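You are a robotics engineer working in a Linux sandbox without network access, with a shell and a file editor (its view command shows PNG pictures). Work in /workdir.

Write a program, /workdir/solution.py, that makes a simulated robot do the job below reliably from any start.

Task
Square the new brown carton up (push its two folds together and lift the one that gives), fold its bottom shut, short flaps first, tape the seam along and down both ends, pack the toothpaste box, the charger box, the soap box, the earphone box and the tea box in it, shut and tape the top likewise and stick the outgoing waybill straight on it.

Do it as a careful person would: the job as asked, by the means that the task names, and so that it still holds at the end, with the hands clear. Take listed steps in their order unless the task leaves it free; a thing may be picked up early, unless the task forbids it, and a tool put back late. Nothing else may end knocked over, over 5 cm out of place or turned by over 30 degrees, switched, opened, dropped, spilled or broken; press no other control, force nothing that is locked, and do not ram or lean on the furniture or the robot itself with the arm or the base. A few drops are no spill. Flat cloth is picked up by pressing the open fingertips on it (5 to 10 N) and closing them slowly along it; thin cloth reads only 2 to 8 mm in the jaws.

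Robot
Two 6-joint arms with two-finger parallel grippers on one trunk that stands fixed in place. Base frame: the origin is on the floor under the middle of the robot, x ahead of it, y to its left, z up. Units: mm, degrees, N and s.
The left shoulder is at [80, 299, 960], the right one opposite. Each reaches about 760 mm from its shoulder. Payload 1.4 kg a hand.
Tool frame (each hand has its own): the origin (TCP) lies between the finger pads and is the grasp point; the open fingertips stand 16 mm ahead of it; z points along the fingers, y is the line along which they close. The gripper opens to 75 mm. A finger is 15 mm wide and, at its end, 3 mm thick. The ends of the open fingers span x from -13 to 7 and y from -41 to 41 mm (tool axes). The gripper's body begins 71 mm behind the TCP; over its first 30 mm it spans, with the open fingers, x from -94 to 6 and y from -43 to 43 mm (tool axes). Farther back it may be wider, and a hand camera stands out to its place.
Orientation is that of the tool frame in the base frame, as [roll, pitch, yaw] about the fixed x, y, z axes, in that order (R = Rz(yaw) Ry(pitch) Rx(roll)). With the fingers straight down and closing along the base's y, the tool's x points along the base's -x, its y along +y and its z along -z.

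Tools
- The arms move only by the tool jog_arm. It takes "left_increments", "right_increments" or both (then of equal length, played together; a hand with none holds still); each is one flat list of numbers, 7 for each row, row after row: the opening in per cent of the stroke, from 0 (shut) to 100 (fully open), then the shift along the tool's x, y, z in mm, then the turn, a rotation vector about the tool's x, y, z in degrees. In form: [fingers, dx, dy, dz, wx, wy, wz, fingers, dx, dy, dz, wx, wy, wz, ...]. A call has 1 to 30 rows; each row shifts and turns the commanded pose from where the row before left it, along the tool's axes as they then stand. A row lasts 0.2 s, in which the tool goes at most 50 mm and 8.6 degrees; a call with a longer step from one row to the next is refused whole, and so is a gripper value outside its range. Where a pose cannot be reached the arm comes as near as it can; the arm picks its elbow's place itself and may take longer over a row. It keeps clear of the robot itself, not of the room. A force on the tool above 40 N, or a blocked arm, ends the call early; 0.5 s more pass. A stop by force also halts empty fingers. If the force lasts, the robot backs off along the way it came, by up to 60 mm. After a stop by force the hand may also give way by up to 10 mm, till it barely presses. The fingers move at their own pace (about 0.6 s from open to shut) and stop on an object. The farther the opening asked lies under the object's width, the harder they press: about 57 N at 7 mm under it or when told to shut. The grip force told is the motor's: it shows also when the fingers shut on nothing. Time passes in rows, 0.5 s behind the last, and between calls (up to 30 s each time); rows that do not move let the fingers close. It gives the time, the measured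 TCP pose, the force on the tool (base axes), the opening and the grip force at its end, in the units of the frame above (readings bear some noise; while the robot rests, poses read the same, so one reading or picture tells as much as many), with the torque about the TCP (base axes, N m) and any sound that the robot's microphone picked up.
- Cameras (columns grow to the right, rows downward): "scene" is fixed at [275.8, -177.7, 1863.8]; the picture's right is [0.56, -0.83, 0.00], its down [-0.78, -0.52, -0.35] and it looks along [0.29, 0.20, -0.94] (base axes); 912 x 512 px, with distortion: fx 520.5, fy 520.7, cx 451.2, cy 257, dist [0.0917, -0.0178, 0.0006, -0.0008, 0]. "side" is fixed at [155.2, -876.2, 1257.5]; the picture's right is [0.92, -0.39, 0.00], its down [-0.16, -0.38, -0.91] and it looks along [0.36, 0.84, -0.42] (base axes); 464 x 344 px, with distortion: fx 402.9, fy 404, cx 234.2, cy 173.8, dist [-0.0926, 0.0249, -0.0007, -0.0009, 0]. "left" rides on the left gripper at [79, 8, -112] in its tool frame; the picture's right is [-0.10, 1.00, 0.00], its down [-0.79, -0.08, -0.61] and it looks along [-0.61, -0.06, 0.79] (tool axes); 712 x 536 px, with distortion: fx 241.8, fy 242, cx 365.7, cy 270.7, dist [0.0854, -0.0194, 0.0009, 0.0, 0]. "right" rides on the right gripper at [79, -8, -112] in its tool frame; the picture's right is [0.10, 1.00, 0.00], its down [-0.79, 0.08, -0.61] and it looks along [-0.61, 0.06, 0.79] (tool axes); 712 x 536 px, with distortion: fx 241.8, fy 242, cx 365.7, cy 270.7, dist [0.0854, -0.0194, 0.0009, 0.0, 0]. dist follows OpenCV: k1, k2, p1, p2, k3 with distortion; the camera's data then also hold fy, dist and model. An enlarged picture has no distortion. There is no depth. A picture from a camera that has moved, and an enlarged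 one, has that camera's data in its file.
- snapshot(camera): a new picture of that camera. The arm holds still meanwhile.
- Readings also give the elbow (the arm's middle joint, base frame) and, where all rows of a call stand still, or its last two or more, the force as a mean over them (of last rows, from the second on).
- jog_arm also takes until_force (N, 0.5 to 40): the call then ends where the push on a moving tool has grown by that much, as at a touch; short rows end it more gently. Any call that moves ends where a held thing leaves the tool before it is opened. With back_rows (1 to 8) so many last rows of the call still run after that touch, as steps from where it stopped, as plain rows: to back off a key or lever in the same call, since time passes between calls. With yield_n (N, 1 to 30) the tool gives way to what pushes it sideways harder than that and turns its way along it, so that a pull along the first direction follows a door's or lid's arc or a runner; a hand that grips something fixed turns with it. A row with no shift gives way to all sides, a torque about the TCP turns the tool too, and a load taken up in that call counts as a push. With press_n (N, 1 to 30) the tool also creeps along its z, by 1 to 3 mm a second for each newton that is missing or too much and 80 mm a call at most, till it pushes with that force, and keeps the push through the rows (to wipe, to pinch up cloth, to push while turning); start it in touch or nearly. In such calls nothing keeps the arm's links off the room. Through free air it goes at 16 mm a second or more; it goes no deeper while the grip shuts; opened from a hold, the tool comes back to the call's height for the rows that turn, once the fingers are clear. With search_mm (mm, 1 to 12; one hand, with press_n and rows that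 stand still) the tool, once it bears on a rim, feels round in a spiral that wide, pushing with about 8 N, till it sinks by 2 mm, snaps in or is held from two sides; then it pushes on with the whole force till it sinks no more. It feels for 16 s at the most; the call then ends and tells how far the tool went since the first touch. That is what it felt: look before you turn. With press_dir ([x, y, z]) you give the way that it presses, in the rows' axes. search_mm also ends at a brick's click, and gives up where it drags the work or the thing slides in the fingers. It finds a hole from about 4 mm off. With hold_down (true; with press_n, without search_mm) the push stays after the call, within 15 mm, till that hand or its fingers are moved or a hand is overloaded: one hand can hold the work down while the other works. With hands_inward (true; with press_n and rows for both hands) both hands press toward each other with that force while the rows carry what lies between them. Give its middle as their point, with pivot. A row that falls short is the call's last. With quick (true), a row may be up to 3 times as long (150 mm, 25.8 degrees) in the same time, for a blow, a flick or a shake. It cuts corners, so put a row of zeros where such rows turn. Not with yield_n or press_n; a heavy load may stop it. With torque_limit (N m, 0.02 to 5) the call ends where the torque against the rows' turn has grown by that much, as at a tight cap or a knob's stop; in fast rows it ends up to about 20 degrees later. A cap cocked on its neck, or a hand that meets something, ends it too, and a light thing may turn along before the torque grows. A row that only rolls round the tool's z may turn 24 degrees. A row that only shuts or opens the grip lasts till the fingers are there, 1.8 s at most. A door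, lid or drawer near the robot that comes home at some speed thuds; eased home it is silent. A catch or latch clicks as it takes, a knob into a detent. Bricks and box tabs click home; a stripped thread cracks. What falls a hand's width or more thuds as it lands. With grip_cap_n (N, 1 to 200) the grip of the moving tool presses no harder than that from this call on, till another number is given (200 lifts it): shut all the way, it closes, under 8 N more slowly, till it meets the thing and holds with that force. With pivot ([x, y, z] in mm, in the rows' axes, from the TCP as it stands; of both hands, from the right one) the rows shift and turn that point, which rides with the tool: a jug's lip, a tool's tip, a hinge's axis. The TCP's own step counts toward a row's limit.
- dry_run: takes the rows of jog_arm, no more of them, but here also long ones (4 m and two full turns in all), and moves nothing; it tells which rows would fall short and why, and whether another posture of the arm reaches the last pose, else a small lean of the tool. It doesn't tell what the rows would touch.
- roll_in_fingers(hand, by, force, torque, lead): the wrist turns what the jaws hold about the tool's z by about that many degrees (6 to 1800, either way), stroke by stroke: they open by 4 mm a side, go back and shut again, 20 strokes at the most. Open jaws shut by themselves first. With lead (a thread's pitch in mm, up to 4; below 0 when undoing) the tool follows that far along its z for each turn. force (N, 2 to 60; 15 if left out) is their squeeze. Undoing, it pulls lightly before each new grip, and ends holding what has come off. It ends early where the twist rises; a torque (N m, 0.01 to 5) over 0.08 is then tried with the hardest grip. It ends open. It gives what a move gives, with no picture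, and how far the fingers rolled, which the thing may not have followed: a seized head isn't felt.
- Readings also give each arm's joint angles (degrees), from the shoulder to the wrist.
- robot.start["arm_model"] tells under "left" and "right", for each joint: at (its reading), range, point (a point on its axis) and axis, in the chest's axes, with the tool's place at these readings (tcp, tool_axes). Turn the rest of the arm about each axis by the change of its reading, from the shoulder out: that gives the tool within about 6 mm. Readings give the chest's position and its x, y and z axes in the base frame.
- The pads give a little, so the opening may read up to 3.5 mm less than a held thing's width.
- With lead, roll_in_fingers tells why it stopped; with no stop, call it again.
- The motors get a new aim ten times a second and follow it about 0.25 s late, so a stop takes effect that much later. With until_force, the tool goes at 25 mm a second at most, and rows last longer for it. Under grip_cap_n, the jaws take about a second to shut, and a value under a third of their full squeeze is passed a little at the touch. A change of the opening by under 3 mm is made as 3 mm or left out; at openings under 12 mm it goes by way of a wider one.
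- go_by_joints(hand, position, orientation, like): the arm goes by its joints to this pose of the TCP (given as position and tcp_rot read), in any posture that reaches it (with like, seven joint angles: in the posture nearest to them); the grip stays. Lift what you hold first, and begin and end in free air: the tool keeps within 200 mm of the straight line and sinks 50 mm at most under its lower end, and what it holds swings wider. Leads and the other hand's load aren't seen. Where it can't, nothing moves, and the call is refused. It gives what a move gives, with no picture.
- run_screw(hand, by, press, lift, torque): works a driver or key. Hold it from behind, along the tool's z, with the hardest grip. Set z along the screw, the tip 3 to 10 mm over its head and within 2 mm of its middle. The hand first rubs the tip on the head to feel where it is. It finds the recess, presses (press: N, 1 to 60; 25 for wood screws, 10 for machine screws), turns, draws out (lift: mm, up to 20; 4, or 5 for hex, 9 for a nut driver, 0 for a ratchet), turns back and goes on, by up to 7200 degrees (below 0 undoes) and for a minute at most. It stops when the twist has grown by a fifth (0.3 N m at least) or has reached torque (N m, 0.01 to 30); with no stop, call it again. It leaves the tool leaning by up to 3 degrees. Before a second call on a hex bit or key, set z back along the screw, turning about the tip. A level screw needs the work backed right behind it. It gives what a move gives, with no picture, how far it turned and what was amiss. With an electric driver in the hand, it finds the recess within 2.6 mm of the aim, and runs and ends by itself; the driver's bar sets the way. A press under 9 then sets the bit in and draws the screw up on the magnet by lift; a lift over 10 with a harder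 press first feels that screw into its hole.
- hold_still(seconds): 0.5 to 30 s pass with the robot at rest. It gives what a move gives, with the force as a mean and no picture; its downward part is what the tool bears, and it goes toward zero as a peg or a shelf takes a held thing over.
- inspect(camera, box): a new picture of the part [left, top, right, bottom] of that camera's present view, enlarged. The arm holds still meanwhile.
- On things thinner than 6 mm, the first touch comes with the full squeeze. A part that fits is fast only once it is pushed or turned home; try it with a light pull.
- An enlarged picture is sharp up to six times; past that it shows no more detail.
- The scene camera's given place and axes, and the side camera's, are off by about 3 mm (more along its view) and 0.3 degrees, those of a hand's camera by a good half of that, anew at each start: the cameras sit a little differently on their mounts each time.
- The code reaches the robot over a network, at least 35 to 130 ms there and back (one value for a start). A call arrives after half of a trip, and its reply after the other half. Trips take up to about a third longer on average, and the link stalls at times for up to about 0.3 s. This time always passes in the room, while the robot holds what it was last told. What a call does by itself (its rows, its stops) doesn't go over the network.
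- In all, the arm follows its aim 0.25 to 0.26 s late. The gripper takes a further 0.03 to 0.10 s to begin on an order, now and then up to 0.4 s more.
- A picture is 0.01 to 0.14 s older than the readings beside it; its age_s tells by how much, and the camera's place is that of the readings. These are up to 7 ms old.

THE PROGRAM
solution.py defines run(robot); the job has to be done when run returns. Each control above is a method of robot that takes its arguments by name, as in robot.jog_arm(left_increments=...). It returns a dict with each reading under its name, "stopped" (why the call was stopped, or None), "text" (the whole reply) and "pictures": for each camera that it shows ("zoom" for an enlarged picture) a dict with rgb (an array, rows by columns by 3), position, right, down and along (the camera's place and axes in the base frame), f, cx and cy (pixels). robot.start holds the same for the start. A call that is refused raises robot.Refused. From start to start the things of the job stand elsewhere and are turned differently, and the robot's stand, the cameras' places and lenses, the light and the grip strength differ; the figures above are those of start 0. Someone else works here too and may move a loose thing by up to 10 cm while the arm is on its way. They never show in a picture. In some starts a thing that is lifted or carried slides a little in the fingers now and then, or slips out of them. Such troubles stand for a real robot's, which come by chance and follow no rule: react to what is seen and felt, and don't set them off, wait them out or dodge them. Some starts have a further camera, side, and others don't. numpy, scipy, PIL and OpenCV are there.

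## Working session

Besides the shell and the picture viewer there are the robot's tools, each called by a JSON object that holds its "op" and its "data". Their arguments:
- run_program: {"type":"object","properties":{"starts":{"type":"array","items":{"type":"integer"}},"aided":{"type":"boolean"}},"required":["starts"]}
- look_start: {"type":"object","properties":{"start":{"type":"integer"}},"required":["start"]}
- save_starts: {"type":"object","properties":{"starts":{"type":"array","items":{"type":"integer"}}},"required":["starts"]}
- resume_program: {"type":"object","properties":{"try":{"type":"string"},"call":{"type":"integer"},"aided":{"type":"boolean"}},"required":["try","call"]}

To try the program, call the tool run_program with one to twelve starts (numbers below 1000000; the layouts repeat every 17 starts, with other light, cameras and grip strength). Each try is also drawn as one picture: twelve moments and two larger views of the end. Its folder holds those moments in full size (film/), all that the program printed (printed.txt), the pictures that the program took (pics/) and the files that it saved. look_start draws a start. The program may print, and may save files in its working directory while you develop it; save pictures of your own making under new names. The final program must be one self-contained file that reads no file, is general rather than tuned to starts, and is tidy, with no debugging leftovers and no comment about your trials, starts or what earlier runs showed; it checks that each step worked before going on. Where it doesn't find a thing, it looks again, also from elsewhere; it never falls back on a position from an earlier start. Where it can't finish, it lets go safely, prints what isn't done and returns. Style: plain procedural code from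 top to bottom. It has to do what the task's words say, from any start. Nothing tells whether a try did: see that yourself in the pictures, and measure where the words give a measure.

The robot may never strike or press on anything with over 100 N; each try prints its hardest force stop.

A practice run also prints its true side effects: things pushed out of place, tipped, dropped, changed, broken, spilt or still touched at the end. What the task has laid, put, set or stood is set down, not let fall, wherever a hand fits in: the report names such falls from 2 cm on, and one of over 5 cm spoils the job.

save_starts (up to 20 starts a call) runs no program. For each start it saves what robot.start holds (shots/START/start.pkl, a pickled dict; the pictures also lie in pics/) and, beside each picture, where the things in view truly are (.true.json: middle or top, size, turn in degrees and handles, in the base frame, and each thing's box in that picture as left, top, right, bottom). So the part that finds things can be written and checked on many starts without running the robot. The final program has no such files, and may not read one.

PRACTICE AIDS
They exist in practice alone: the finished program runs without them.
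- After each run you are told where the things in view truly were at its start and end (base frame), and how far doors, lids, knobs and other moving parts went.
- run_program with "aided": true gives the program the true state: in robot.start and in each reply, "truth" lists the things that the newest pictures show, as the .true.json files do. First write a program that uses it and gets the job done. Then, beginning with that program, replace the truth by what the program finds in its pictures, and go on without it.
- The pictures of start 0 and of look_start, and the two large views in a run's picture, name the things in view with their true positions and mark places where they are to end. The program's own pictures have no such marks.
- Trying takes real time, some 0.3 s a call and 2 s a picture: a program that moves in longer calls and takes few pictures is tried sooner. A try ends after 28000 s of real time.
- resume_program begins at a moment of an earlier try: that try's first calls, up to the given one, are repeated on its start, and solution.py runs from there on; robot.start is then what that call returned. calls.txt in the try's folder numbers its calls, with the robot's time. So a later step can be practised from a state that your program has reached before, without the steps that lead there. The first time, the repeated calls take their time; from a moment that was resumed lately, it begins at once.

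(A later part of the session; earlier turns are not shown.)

{"op": "resume_program", "data": {"try": "033_start16", "call": 303, "aided": true}}

```text
start 16: the program ran to its end; ended at 406 s after 31 calls; force stops 0; side effects: send carton back bottom is still touched; send carton front bottom is still touched; send gun is still touched; picture: runs/036_start16/film.png
truly, at the start (base frame, mm): new brown carton middle [500.0, 110.0, 752.0], turned -90.0 degrees; toothpaste box middle [378.0, 442.0, 767.0], turned -103.0 degrees; new brown carton inside top [455.0, 110.0, 828.0], turned -90.0 degrees; charger box middle [420.0, 312.0, 767.0], turned 28.0 degrees; soap box middle [568.0, 400.0, 765.0], turned 120.0 degrees; earphone box middle [683.0, 219.0, 764.0], turned 124.0 degrees; tea box middle [666.0, 398.0, 770.0], turned -55.0 degrees; outgoing waybill middle [490.0, -405.0, 825.0], turned -90.0 degrees; new brown carton back bottom flap middle [411.0, -40.0, 761.0], turned to 0.0 degrees (shut 90.0, open 0.0); new brown carton left bottom flap middle [415.0, 145.0, 758.0], turned to 0.0 degrees (shut 90.0, open 0.0); new brown carton right bottom flap middle [415.0, -75.0, 754.0], turned to -0.0 degrees (shut 90.0, open 0.0); new brown carton front bottom flap middle [411.0, 110.0, 752.0], turned to 0.0 degrees (shut 90.0, open 0.0); new brown carton left wall middle [500.0, 145.0, 758.0], turned to 2.0 degrees (shut 90.0, open 0.0); new brown carton back wall middle [500.0, -40.0, 761.0], turned to 178.0 degrees (shut 90.0, open 0.0); new brown carton right wall middle [500.0, -75.0, 754.0], turned to 2.0 degrees (shut 90.0, open 0.0); door lever middle [189.0, 572.0, 1021.0], turned to -0.0 degrees (shut 0.0, open 40.0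)
truly, at the end (base frame, mm): new brown carton middle [394.0, 28.0, 876.0], turned -53.0 degrees; toothpaste box middle [378.0, 442.0, 767.0], turned -103.0 degrees; new brown carton inside top [455.0, 74.0, 921.0], turned -53.0 degrees; charger box middle [420.0, 312.0, 767.0], turned 28.0 degrees; soap box middle [568.0, 400.0, 765.0], turned 120.0 degrees; earphone box middle [683.0, 219.0, 764.0], turned 124.0 degrees; tea box middle [666.0, 398.0, 770.0], turned -55.0 degrees; outgoing waybill middle [490.0, -405.0, 825.0], turned -90.0 degrees; new brown carton left bottom flap middle [411.0, 129.0, 923.0], turned to 89.8 degrees (shut 90.0, open 0.0); new brown carton front bottom flap middle [424.0, 51.0, 931.0], turned to 84.4 degrees (shut 90.0, open 0.0); blue tape gun middle [501.0, -48.0, 1006.0], turned -78.0 degrees; new brown carton left wall middle [389.0, 161.0, 876.0], turned to 87.4 degrees (shut 90.0, open 0.0); new brown carton back bottom flap middle [490.0, 93.0, 930.0], turned to 86.0 degrees (shut 90.0, open 0.0); new brown carton right bottom flap middle [503.0, 14.0, 923.0], turned to 89.6 degrees (shut 90.0, open 0.0); new brown carton back wall middle [520.0, 116.0, 876.0], turned to 92.6 degrees (shut 90.0, open 0.0); new brown carton left top flap middle [389.0, 161.0, 791.0], turned to 0.0 degrees (shut 90.0, open 0.0)
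truly, parts that move: new brown carton back bottom flap turns from 90 (shut) to 0 (open) degrees: 0 at the start, 0 to 90.3 on the way, 86 at the end; new brown carton left bottom flap turns from 90 (shut) to 0 (open) degrees: 0 at the start, 0 to 90.2 on the way, 89.8 at the end; new brown carton right bottom flap turns from 90 (shut) to 0 (open) degrees: -0 at the start, -0 to 90 on the way, 89.6 at the end; new brown carton front bottom flap turns from 90 (shut) to 0 (open) degrees: 0 at the start, 0 to 90.2 on the way, 84.4 at the end; new brown carton left wall turns from 90 (shut) to 0 (open) degrees: 2 at the start, 2 to 87.4 on the way, 87.4 at the end; new brown carton back wall turns from 90 (shut) to 0 (open) degrees: 178 at the start, 92.6 to 178 on the way, 92.6 at the end; new brown carton right wall turns from 90 (shut) to 0 (open) degrees: 2 at the start, 2 to 2 on the way, 2 at the end; door lever turns from 0 (shut) to 40 (open) degrees: -0 at the start, -0 to -0 on the way, -0 at the end
free th 87.4 mid [464.6  72.1 875.2] X [  -0.    0. -100.] Y [-70.  72.   0.] fl [90. 90. 90. 90. nan nan  0. nan] []
-145 -50 [-138.2   10.9  -60.7] [   3.    3. -100.] [ -0. 100.   3.] [ 0.2 -0.1 -0.7 -0.9  0.6 -0.3] []
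settled [-147.4   -1.1  -48.4] [  -0.   -1. -100.] [  1. 100.  -1.] [ 0.4 -0.1 -1.2 -1.8  1.1 -0.3] []
 th 87.4 mid [464.6  72.3 875.2] X [  -0.    0. -100.] Y [-69.  72.   0.] fl [90. 90. 90. 90. nan nan  0. nan] []
   true-model [ 1.9 -7.5 -3.9] 91
-127 -50 [-124.    -1.   -47.5] [   1.   -1. -100.] [  0. 100.  -0.] [ 0.6 -0.2 -0.9 -1.8  1.5 -0.8] []
-127 -50 [-121.5   -1.5  -48. ] [   1.   -1. -100.] [ -0. 100.  -1.] [ 1.  -0.5 -0.4 -1.9  2.1 -1.3] []
-127 -40 [-120.9    2.3  -45.2] [   1.    1. -100.] [  1. 100.   1.] [ 1.  -0.6 -0.7 -1.8  1.7 -1.6] []
-127 -25 [-120.8    5.1  -26.4] [   0.    2. -100.] [  1. 100.   2.] [ 1.  -0.7 -0.2 -3.1  1.2 -1.6] ['heard: rip']
-127 -12 [-121.     0.9  -12.7] [   0.    0. -100.] [  0. 100.   0.] [ 1.  -0.7 -0.2 -3.2  1.1 -1.6] []
-127 -2 [-121.2    0.7    0.6] [  -0.   -0. -100.] [  0. 100.  -0.] [ 1.  -0.4 -0.2 -3.4  1.  -1.7] ['heard: rip']
 th 87.4 mid [465.   72.7 875.2] X [  -0.    0. -100.] Y [-70.  72.   0.] fl [90. 90. 90. 90. nan nan  0. nan] []
   true-model [-4.3 -5.5 -3.8] 91
-124 6 [-122.1    1.9    0.6] [  -1.    1. -100.] [ -0. 100.   1.] [ 0.9 -0.4 -0.6 -3.4  0.7 -1.1] []
-119 11 [-122.2    7.9   -4.7] [  -5.    4. -100.] [ -0. 100.   4.] [ 1.3 -1.8  1.2 -5.8  0.8  0.4] []
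-110 13 [-120.6   12.9  -12.4] [-10.   6. -99.] [  3. 100.   5.] [ 1.6 -2.8  3.6 -7.  -1.   2. ] []
-95 12 [-118.3   33.   -36.2] [-11.  12. -99.] [ 6. 99. 11.] [ 1.9 -3.5  7.  -7.  -4.6  4.4] ['heard: rip']
-75 12 [-112.8   51.   -53.1] [-21.  16. -96.] [ 6. 99. 15.] [ 2.8 -3.3  7.  -7.  -7.   7. ] []
-55 12 [-105.8   56.7  -52.5] [-27.  17. -95.] [14. 98. 14.] [ 4.6 -2.7  7.  -7.  -7.   7. ] ['heard: snap']
cut short: stopped in row 5 (right hand): the arm was blocked; the commanded pose is now the measured one
-35 12 [-118.4  101.2  -57.7] [-41.  31. -86.] [23. 95. 24.] [0. 0. 0. 0. 0. 0.] []
 th 87.4 mid [456.9  72.  875.1] X [  -0.    0. -100.] Y [-61.  79.   0.] fl [84. 86. 90. 90. nan nan  0. nan] []
   true-model [-4.5 -6.2 -5. ] 79
```

```bash
cd /workdir; ls; ls runs | tail -10; wc -l src/* dev/*
```

```text
an1.py
an2.py
an3.py
an4.py
an5.py
an6.py
an7.py
an8.py
an9.py
build.py
dev
mont.py
pics
runs
shots
solution.py
src
start0
t1.py
t2.py
t3.py
t4.py
view
028_start16
029_start16
030_start16
031_start16
032_start16
033_start16
034_start16
035_start0
035_start16
036_start16
    106 src/a_base.py
    339 src/b_arm.py
      0 dev/__pycache__
     28 dev/aid.py
    119 dev/base.py
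    155 dev/exp.py
    443 dev/lib.py
     65 dev/plan.py
      7 dev/truths.py
     79 dev/vis.py
   1341 totalwc: dev/__pycache__: Is a directory
```

```bash
cd /workdir; cat src/a_base.py src/b_arm.py
```

```text
"""Squares up a carton, tapes its bottom, packs five boxes, tapes its top and labels it.

Units are mm, degrees and N. A pose is a 4 x 4 matrix in the base frame.
"""
import cv2
import numpy as np
from scipy.optimize import least_squares
from scipy.spatial.transform import Rotation

HANDS = ('left', 'right')
SIDE = {'left': 1.0, 'right': -1.0}
X, Y, Z = np.eye(3)
STATE = {}
ARM = {}


# ---------------------------------------------------------------- geometry

def rot(axis, degrees):
    a = np.asarray(axis, float) / np.linalg.norm(axis)
    k = np.array([[0, -a[2], a[1]], [a[2], 0, -a[0]], [-a[1], a[0], 0]])
    return np.eye(3) + sin(degrees) * k + (1 - cos(degrees)) * k @ k


def sin(degrees):
    return np.sin(np.radians(degrees))


def cos(degrees):
    return np.cos(np.radians(degrees))


def wrap(degrees, period=360):
    return (degrees + period / 2) % period - period / 2


def heading(vector):
    return np.degrees(np.arctan2(vector[1], vector[0]))


def unit(vector):
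    return vector / (np.linalg.norm(vector, axis=-1, keepdims=True) + 1e-12)


def pose(position, turn=np.eye(3)):
    T = np.eye(4)
    T[:3, :3], T[:3, 3] = turn, position
    return T


def shift(x=0.0, y=0.0, z=0.0):
    return pose([x, y, z])


def inv(T):
    return pose(-T[:3, :3].T @ T[:3, 3], T[:3, :3].T)


def xf(T, points):
    return np.asarray(points) @ T[:3, :3].T + T[:3, 3]


def to_vector(R):
    return np.degrees(Rotation.from_matrix(R).as_rotvec())


def from_vector(w):
    return Rotation.from_rotvec(np.radians(w)).as_matrix()


def axes(z, y):
    """The rotation with this z axis whose y axis lies as near to y as it can."""
    z = unit(np.asarray(z, float))
    y = unit(y - z * (y @ z))
    return np.array([np.cross(y, z), y, z]).T


def lean(towards=0.0, tilt=0.0, spin=0.0):
    """Fingers tilted from straight down towards a heading, then spun about their own axis."""
    return rot(Z, towards) @ rot(Y, -tilt) @ np.diag([-1.0, 1, -1]) @ rot(Z, spin)


def placed(point, turn, at):
    """The pose with this rotation that brings its own point `at` to `point`."""
    return pose(np.asarray(point, float) - turn @ at, turn)


def blend(A, B, t, at=np.zeros(3)):
    turn = A[:3, :3] @ from_vector(to_vector(A[:3, :3].T @ B[:3, :3]) * t)
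    return placed(xf(A, at) * (1 - t) + xf(B, at) * t, turn, at)


def rows_between(A, B, step, turn):
    angle = np.degrees(np.arccos(np.clip((np.sum(A[:3, :3] * B[:3, :3]) - 1) / 2, -1, 1)))
    return max(np.linalg.norm(B[:3, 3] - A[:3, 3]) / step, angle / turn)


def block(middle, yaw, size):
    """An obstacle: its middle, its axes and its half sizes."""
    return np.array(middle, float), rot(Z, yaw), np.array(size) / 2


def fail(why):
    raise RuntimeError(why)


# ---------------------------------------------------------------- the arms' model

LOW = np.array([-148.0, -88, 2, -88, 2, -118])
HIGH = np.array([173.0, 118, 175, 88, 178, 118])
UPRIGHT = np.array([0.0, 0, 90, 0, 90, 0])
STIFFNESS = np.radians([80.0, 80, 80, 10, 10, 10])      # N m per degree
FRICTION = np.array([0.22, 0.78, 0.62, 0.72, 0.5, 0.4])  # degrees by which a joint trails
TIP = np.array([-3.0, 0, 16])


def joint_lines(hand):
    s, y = SIDE[hand], 300 * SIDE[hand]
    points = np.array([[60, y, 960], [80, y, 960], [80, y, 1224], [325, y, 1284], [399, y, 1284], [434.3, y, 1284]])
    lines = np.array([[0, 0, -s], [0, 1, 0], [0, 1, 0], [0, 1, 0], [0, 0, s], [-s, 0, 0]])
    cross = np.array([np.cross(a, np.eye(3)).T for a in lines])
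    return points, lines, cross, pose([565.3, y, 1240], rot(Y, 90))


JOINTS = {hand: joint_lines(hand) for hand in HANDS}


def links(hand, q):
    """How each link has moved from the upright posture, and the tool's pose; q may be many."""
    points, _, cross, tool = JOINTS[hand]
    t = np.radians(np.asarray(q) - UPRIGHT)[..., None, None]
    M = np.zeros(t.shape[:-2] + (4, 4))
    M[..., :3, :3] = np.eye(3) + np.sin(t) * cross + (1 - np.cos(t)) * (cross @ cross)
    M[..., :3, 3] = points - (M[..., :3, :3] @ points[:, :, None])[..., 0]
    M[..., 3, 3] = 1
    for j in range(1, 6):
        M[..., j, :, :] = M[..., j - 1, :, :] @ M[..., j, :, :]
    return M, M[..., 5, :, :] @ tool


def levers(hand, q):
    """The tool's pose, and a point on each joint's axis and its direction."""
    points, lines = JOINTS[hand][:2]
    M, T = links(hand, q)
    return T, (M[:, :3, :3] @ points[:, :, None])[..., 0] + M[:, :3, 3], (M[:, :3, :3] @ lines[:, :, None])[..., 0]


def torques(hand, q, loads):
    """Joint torques with which points of the tool exert these forces."""
    T, points, lines = levers(hand, q)
    return sum((np.sum(lines * np.cross(xf(T, at) - points, force), 1) / 1000 for force, at in loads), np.zeros(6))


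def tool_pose(hand, q, errors=None):
    """Where the tool truly is at these joint readings, given the arm's calibrated errors."""
    errors = ARM[hand]['errors'] if errors is None else errors
    T, _, lines = levers(hand, q + errors[:6])
    return pose(T[:3, 3], from_vector(errors[6:9] @ lines[3:]) @ T[:3, :3]), lines


def solve(hand, T, q, errors=None, tries=40):
    """Joint readings, near q, that bring the tool to T, and by how much they miss it."""
    weights = np.array([1, 1, 1, 3, 3, 3.0])
    q = np.array(q, float)
    for _ in range(tries):
        F = tool_pose(hand, q, errors)[0]
        miss = np.r_[T[:3, 3] - F[:3, 3], to_vector(T[:3, :3] @ F[:3, :3].T)] * weights
        if miss @ miss < 0.003:
            break
        _, points, lines = levers(hand, q)
        J = np.r_[np.radians(np.cross(lines, F[:3, 3] - points)).T, lines.T] * weights[:, None]
        step = np.linalg.solve(J.T @ J + 0.05 * np.eye(6), J.T @ miss)
        moved = np.clip(q + step * min(1, 25 / np.abs(step).max()), LOW, HIGH)
        if np.abs(moved - q).max() < 0.002:
            break
        q = moved
    return q, np.linalg.norm(miss)


def posture(hand, T):
    """Like solve, without a posture to start from."""
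    towards = -SIDE[hand] * heading(T[:2, 3] - [60, 300 * SIDE[hand]])
    found = []
    for pitch, roll in ((30, 0), (30, 90), (30, -90), (-20, 0)):
        found.append(solve(hand, T, [towards, 20, 100, pitch, 90, roll], tries=25))
        if found[-1][1] < 0.5:
            break
    return min(found, key=lambda f: f[1])


def postures(hand, poses):
    """Joint readings along a row of poses, or None where one is out of reach."""
    found = []
    for T in poses:
        q, miss = solve(hand, T, found[-1]) if found else posture(hand, T)
        if miss > 1:
            return None
        found.append(q)
    return np.array(found)


def margin(q):
    return np.minimum(q - LOW, HIGH - q).min()


# ---------------------------------------------------------------- keeping clear

def hand_balls(gap):
    """Balls (x, y, z, radius in the tool frame) that fill the fingers, the gripper, its camera and the wrist."""
    balls = [(x, y, z, 22) for x in (-74, -44, -14) for y in (-24, 24) for z in (-92, -116)]
    balls += [(79, 0, -118, 22), (50, 0, -122, 12), (20, 0, -126, 12), (-44, 0, -140, 38), (-44, 0, -170, 42)]
    for z in (12, 0, -14, -28, -44, -60):
        r = max(4, 1.5 + 0.13 * (16 - z))
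        for x in np.arange(7 - r, r - 13 - 0.9 * (12 - z), -1.7 * r):
            balls += [(x, side * (gap / 2 + r - 2), z, r) for side in (-1, 1)]
    return np.array(balls, float)


def arm_balls(hand, postures_, gap, held=None):
    M, T = links(hand, np.atleast_2d(postures_) + ARM[hand]['errors'][:6])
    tool = hand_balls(gap) if held is None else np.r_[hand_balls(gap), held]
    points = JOINTS[hand][0]
    parts = [(T, tool[:, :3]), (M[:, 2], np.linspace(points[2], points[3], 6)), (M[:, 1], np.linspace(points[1], points[2], 4)[1:3])]
    middles = np.concatenate([p @ F[:, :3, :3].transpose(0, 2, 1) + F[:, None, :3, 3] for F, p in parts], 1)
    return middles, np.r_[tool[:, 3], np.full(8, 42.0)]


def as_obstacle(hand, q, gap, held=None):
    middles, radii = arm_balls(hand, q, gap, held)
    keep = (radii > 11) | (np.arange(len(radii)) % 5 == 0)
    return middles[0][keep], np.maximum(radii[keep], 14)


def clearance(hand, postures_, blocks, gap, held=None, other=None):
    """For each posture, how far the arm and what it holds stay from the blocks and the other arm."""
    middles, radii = arm_balls(hand, postures_, gap, held)
    far = np.full(middles.shape[:2], 1e3)
    for middle, turn, half in blocks:
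        out = np.abs((middles - middle) @ turn) - half
        far = np.minimum(far, np.linalg.norm(np.maximum(out, 0), axis=2) + np.minimum(out.max(2), 0))
    if other is not None:
        squares = (middles ** 2).sum(2)[..., None] - 2 * middles @ other[0].T + (other[0] ** 2).sum(1)
        far = np.minimum(far, (np.sqrt(np.maximum(squares, 0)) - other[1]).min(2) - 15)
    return (far - radii).min(1)


def other_hand(hand):
    return HANDS[hand == 'left']


def other_arm(hand):
    other = other_hand(hand)
    return as_obstacle(other, joints(other), finger_gap(other), ARM[other]['held'])


def route(hand, start, end, blocks, gap, room=28):
    """Postures from start to end between which the joints can move evenly without touching anything."""
    other, held = other_arm(hand), ARM[hand]['held']
    weights = np.array([7, 7, 6, 4, 3, 1.5])

    def far(q):
        return clearance(hand, q, blocks, gap, held, other)

    def length(step):
        return np.linalg.norm(step * weights, axis=-1)

    def free(a, b):
        q = np.linspace(a, b, int(length(b - a) / 15) + 2)
        need = np.minimum(ends[0] + 0.08 * length(q - start), ends[1] + 0.08 * length(q - end)) - 3
        return (far(q) >= np.minimum(room, need)).all()

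    ends = far(np.array([start, end]))
    if free(start, end):
        return [start, end]
    chance = np.random.default_rng(1)
    t = chance.random((600, 1))
    vias = start * (1 - t) + end * t + chance.normal(size=(600, 6)) * chance.uniform(4, 35, (600, 1))
    vias = np.clip(vias, LOW + 5, HIGH - 5)
    vias = vias[far(vias) > room]
    outward, inward = [], []
    for via in vias[np.argsort(length(vias - start) + length(vias - end))][:200]:
        out, home = free(start, via), free(via, end)
        if out and home:
            return [start, via, end]
        outward += [via] * bool(out)
        inward += [via] * bool(home)
    for a in outward[:14]:
        for b in inward[:14]:
            if free(a, b):
                return [start, a, b, end]
    return route(hand, start, end, blocks, gap, room / 2) if room > 10 else fail(f'no clear way for the {hand} arm')


# ---------------------------------------------------------------- moving

def note(reply):
    if 'left_position' in reply:
        STATE['reply'] = reply
    STATE['heard'] += [line for line in reply.get('text', '').split('\n') if line.startswith('heard')]
    return reply


def reading(hand):
    reply = STATE['reply']
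    return pose(reply[hand + '_position'], Rotation.from_euler('xyz', reply[hand + '_tcp_rot'], degrees=True).as_matrix())


def joints(hand):
    told = np.array(STATE['reply'][hand + '_joint angles'])[[0, 1, 3, 4, 5, 6]]
    return solve(hand, reading(hand), told, np.zeros(9), 4)[0]


def where(hand):
    return tool_pose(hand, joints(hand))[0]


def finger_gap(hand):
    return STATE['reply'][hand + '_finger_gap']


def take_stock(hand):
    """Makes the place where the arm stands its aim, as the robot does after a stop."""
    ARM[hand].update(sent=reading(hand), q=joints(hand), aim=where(hand), force=np.zeros(3), way=np.zeros(6), trim=np.zeros(6))


def begin(robot):
    STATE.update(robot=robot, heard=[])
    note(robot.start if 'left_position' in robot.start else robot.hold_still(seconds=0.5))
    for hand in HANDS:
        ARM[hand] = dict(errors=np.zeros(9), opening=100.0, point=TIP, weight=[], held=None)
        take_stock(hand)


def command(hand, q, force=np.zeros(3)):
    """The pose to ask of the soft arm so that it reaches q and exerts this force there."""
    arm = ARM[hand]
    arm['way'] = np.clip(arm['way'] + (q - arm['q']) / 0.15, -1, 1)
    arm['q'], arm['force'] = q, force
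    give = torques(hand, q, arm['weight'] + [(force, arm['point'])]) / STIFFNESS
    return links(hand, np.clip(q + give + FRICTION * arm['way'] + arm['trim'], LOW + 0.5, HIGH - 0.5))[1]


def send(tracks, openings=None, **options):
    """Plays rows of commanded poses, for one hand or both. Tells whether they all ran."""
    last = {hand: ARM[hand]['sent'] for hand in tracks}
    rows = []
    for k in range(len(next(iter(tracks.values())))):
        parts = int(max(rows_between(last[hand], tracks[hand][k], 49, 8.4) for hand in tracks)) + 1
        rows += [{hand: blend(last[hand], tracks[hand][k], (i + 1) / parts) for hand in tracks} for i in range(parts)]
        last = rows[-1]
    for hand, opening in (openings or {}).items():
        ARM[hand]['opening'] = float(opening)
    for first in range(0, len(rows), 30):
        increments = {hand + '_increments': [] for hand in tracks}
        for row in rows[first:first + 30]:
            for hand, T in row.items():
                step = inv(ARM[hand]['sent']) @ T
                increments[hand + '_increments'] += [ARM[hand]['opening'], *step[:3, 3].tolist(), *to_vector(step[:3, :3]).tolist()]
                ARM[hand]['sent'] = T
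        reply = note(STATE['robot'].jog_arm(**increments, **options))
        if reply['stopped'] or 'out of reach' in reply['text']:
            print('cut short:', reply['stopped'] or [line for line in reply['text'].split('\n') if 'out of reach' in line])
            for hand in tracks:
                take_stock(hand)
            return False
    return True


def follow(step=25, turn=6, openings=None, **ways):
    """Moves the hands together in straight lines through their stations: poses, or (pose, force to exert)."""
    ways = {hand: way if isinstance(way, list) else [way] for hand, way in ways.items()}
    tracks = {hand: [] for hand in ways}
    for k in range(max(map(len, ways.values()))):
        goals = {hand: way[min(k, len(way) - 1)] for hand, way in ways.items()}
        goals = {hand: goal if isinstance(goal, tuple) else (goal, np.zeros(3)) for hand, goal in goals.items()}
        rows = int(max(max(rows_between(ARM[hand]['aim'], T, step, turn), np.linalg.norm(force - ARM[hand]['force']) * 4 / step)
                       for hand, (T, force) in goals.items())) + 1
        for hand, (T, force) in goals.items():
            arm = ARM[hand]
            before = arm['force']
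            for t in np.arange(1, rows + 1) / rows:
                q, miss = solve(hand, blend(arm['aim'], T, t, arm['point']), arm['q'])
                if miss > 8:
                    for moved in ways:
                        take_stock(moved)
                    fail(f'the {hand} arm cannot reach {T[:3, 3].round()}')
                tracks[hand].append(command(hand, q, before * (1 - t) + np.asarray(force) * t))
            arm['aim'] = T
    return send(tracks, openings)


def travel(hand, T, blocks, opening=None):
    """Takes the hand to T through free air, by a way that keeps clear of the blocks and the other arm."""
    arm = ARM[hand]
    end, miss = posture(hand, T)
    if miss > 2:
        fail(f'the {hand} arm cannot reach {T[:3, 3].round()}')
    way = route(hand, arm['q'], end, blocks, max(finger_gap(hand), 0.75 * (opening or 0)))
    pace = (38, 6.5) if arm['held'] is None else (28, 5)
    track = []
    arm['trim'] = arm['trim'] * bool(arm['weight'])
    for a, b in zip(way, way[1:]):
        poses = links(hand, np.linspace(a, b, 21))[1]
        rows = int(20 * max(rows_between(A, B, *pace) for A, B in zip(poses, poses[1:]))) + 1
        track += [command(hand, q) for q in np.linspace(a, b, rows + 1)[1:]]
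    arm['aim'] = T
    return send({hand: track}, None if opening is None else {hand: opening})


def fingers(rows=3, **openings):
    return send({hand: [ARM[hand]['sent']] * rows for hand in openings}, openings)


def off_aim(hand):
    """How far the hand's working point stands from where it should."""
    arm = ARM[hand]
    return xf(where(hand), arm['point']) - xf(arm['aim'], arm['point'])


def trim(hand, against=None, gain=1.0):
    """Learns from the readings how far the arm stays off its aim, except along what it presses against."""
    arm = ARM[hand]
    free = arm['aim'] if against is None else pose(against * (off_aim(hand) @ against)) @ arm['aim']
    q = joints(hand)
    error = solve(hand, free, q)[0] - q
    arm['trim'] = np.clip(arm['trim'] + gain * error, -7, 7)
    return error


def settle(*hands, within=1.5):
    """Corrects the hands, in free air, until they stand where they should."""
    for _ in range(3):
        off = [hand for hand in hands if np.linalg.norm(off_aim(hand)) > within]
        if not off:
            return
        for hand in off:
            error = trim(hand)
            ARM[hand]['way'] = np.where(np.abs(error) > 0.12, np.sign(error), ARM[hand]['way'])
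        send({hand: [command(hand, ARM[hand]['q'], ARM[hand]['force'])] for hand in off})


def wait(seconds):
    note(STATE['robot'].hold_still(seconds=seconds))
```

```bash
cd /workdir; cat dev/aid.py; cat runs/036_start16/solution.py; cat build.py
```

```text
from lib import *
import lib, pickle, time
from PIL import Image
import vis, exp
np.set_printoptions(precision=1,suppress=True,linewidth=170)
ERR16={h:np.r_[exp.OFF[h],exp.WR[h]] for h in HANDS}
def resume(robot,errors=ERR16,sent=None):
    begin(robot);exp.S['robot']=robot
    for h in HANDS:
        if errors:ARM[h]['errors']=errors[h]
        take_stock(h);ARM[h]['opening']=100. if finger_gap(h)>73 else 0. if STATE['reply'][h+'_grip_force']>20 else finger_gap(h)/0.75
        if sent and h in sent:ARM[h]['sent']=sent[h]
def report(tag,fresh=True):
    T,th,fl=exp.carton_truth(fresh=fresh)
    print(tag,'th',th,'mid',exp.midof(T,th),'X',(T[:3,0]*100).round(),'Y',(T[:3,1]*100).round(),'fl',fl.round(),STATE['heard']);STATE['heard'].clear()
    return T,th,fl
shots=exp.shots
def things(): return exp.things()+exp.FIXED
def save(name='state'): pickle.dump(ARM,open(name+'.pkl','wb'))
def restore(robot,path):
    begin(robot);exp.S['robot']=robot;ARM.update(pickle.load(open(path,'rb')))
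def ncalls(): return STATE['reply']['clock']

ROLLER=exp.ROLLER;gun_at=exp.gun_at;grasp=exp.grasp
def hold_gun(H,w=3.3):
    ARM['right'].update(point=xf(inv(H),ROLLER),weight=[(w*Z,xf(inv(H),exp.GUN_COM))],held=exp.gun_balls(H));exp.S['gun held']=True
def gun_truth():
    return exp.S['truth'].get('blue tape gun')
import sys; sys.path.insert(0,'/workdir/dev')
from aid import *
def run(robot):
    resume(robot);exp.S['r']=STATE['reply']
    T,th,fl=report('free');m=exp.midof(T,th)[:2];az=heading(T[:3,1]);D=rot(Z,az);O=np.r_[m,929]
    H=grasp(20,1,42);hold_gun(H)
    R=lean(az+180,40);p=O+D@[45,0,0]
    ARM['left'].update(sent=exp.push('left',exp.tip(p,R),[0,0,-15]),opening=55,force=np.array([0,0,-15.]))
    ARM['right']['sent']=exp.with_gun(gun_at(m,929,az,-170,-45,0),H)
    def show(tag):
        G=where('right')@inv(H);print(tag,D.T@(xf(G,ROLLER)-O),(D.T@G[:3,0]*100).round(),(D.T@G[:3,2]*100).round(),ARM['right']['trim'],STATE['heard']);STATE['heard'].clear()
    def check():
        report('');g=gun_truth();G=where('right')@inv(H)
        if g:print('   true-model',D.T@(g['centre']-xf(G,[93.9,16.4,0])),g['tilt'])
    def step(s,z,a,n=None,F=0):
        n=None if n is None else D@unit(np.array([n[0],0,n[1]],float))
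        follow(8,3,right=(gun_at(m,929,az,s,z,a)@H,np.zeros(3) if n is None else F*n));trim('right',n,0.8);show('%d %d'%(s,z))
    step(-145,-50,0);settle('right');show('settled');check()
    step(-127,-50,0,(1,0),3);step(-127,-50,0,(1,0),5)
    for z in(-40,-25,-12,-2):step(-127,z,0,(1,0),5)
    check();shots('a',[520,10,930],110,('side','scene'))
    step(-124,6,0,(1,-0.4),4);step(-119,11,2,(1,-1),4);step(-110,13,4,(0.3,-1),5)
    for s in(-95,-75,-55,-35):step(s,12,(s+115)/5,(0,-1),8)
    check();shots('b',[520,10,930],110,('side','scene'));save()
import glob,sys
s=''.join(open(f).read() for f in sorted(glob.glob('/workdir/src/*.py'))).rstrip()+'\n'
open('/workdir/dev/lib.py','w').write(s)
if len(sys.argv)>1: open('/workdir/solution.py','w').write(s)
print(s.count('\n'),'lines')
```

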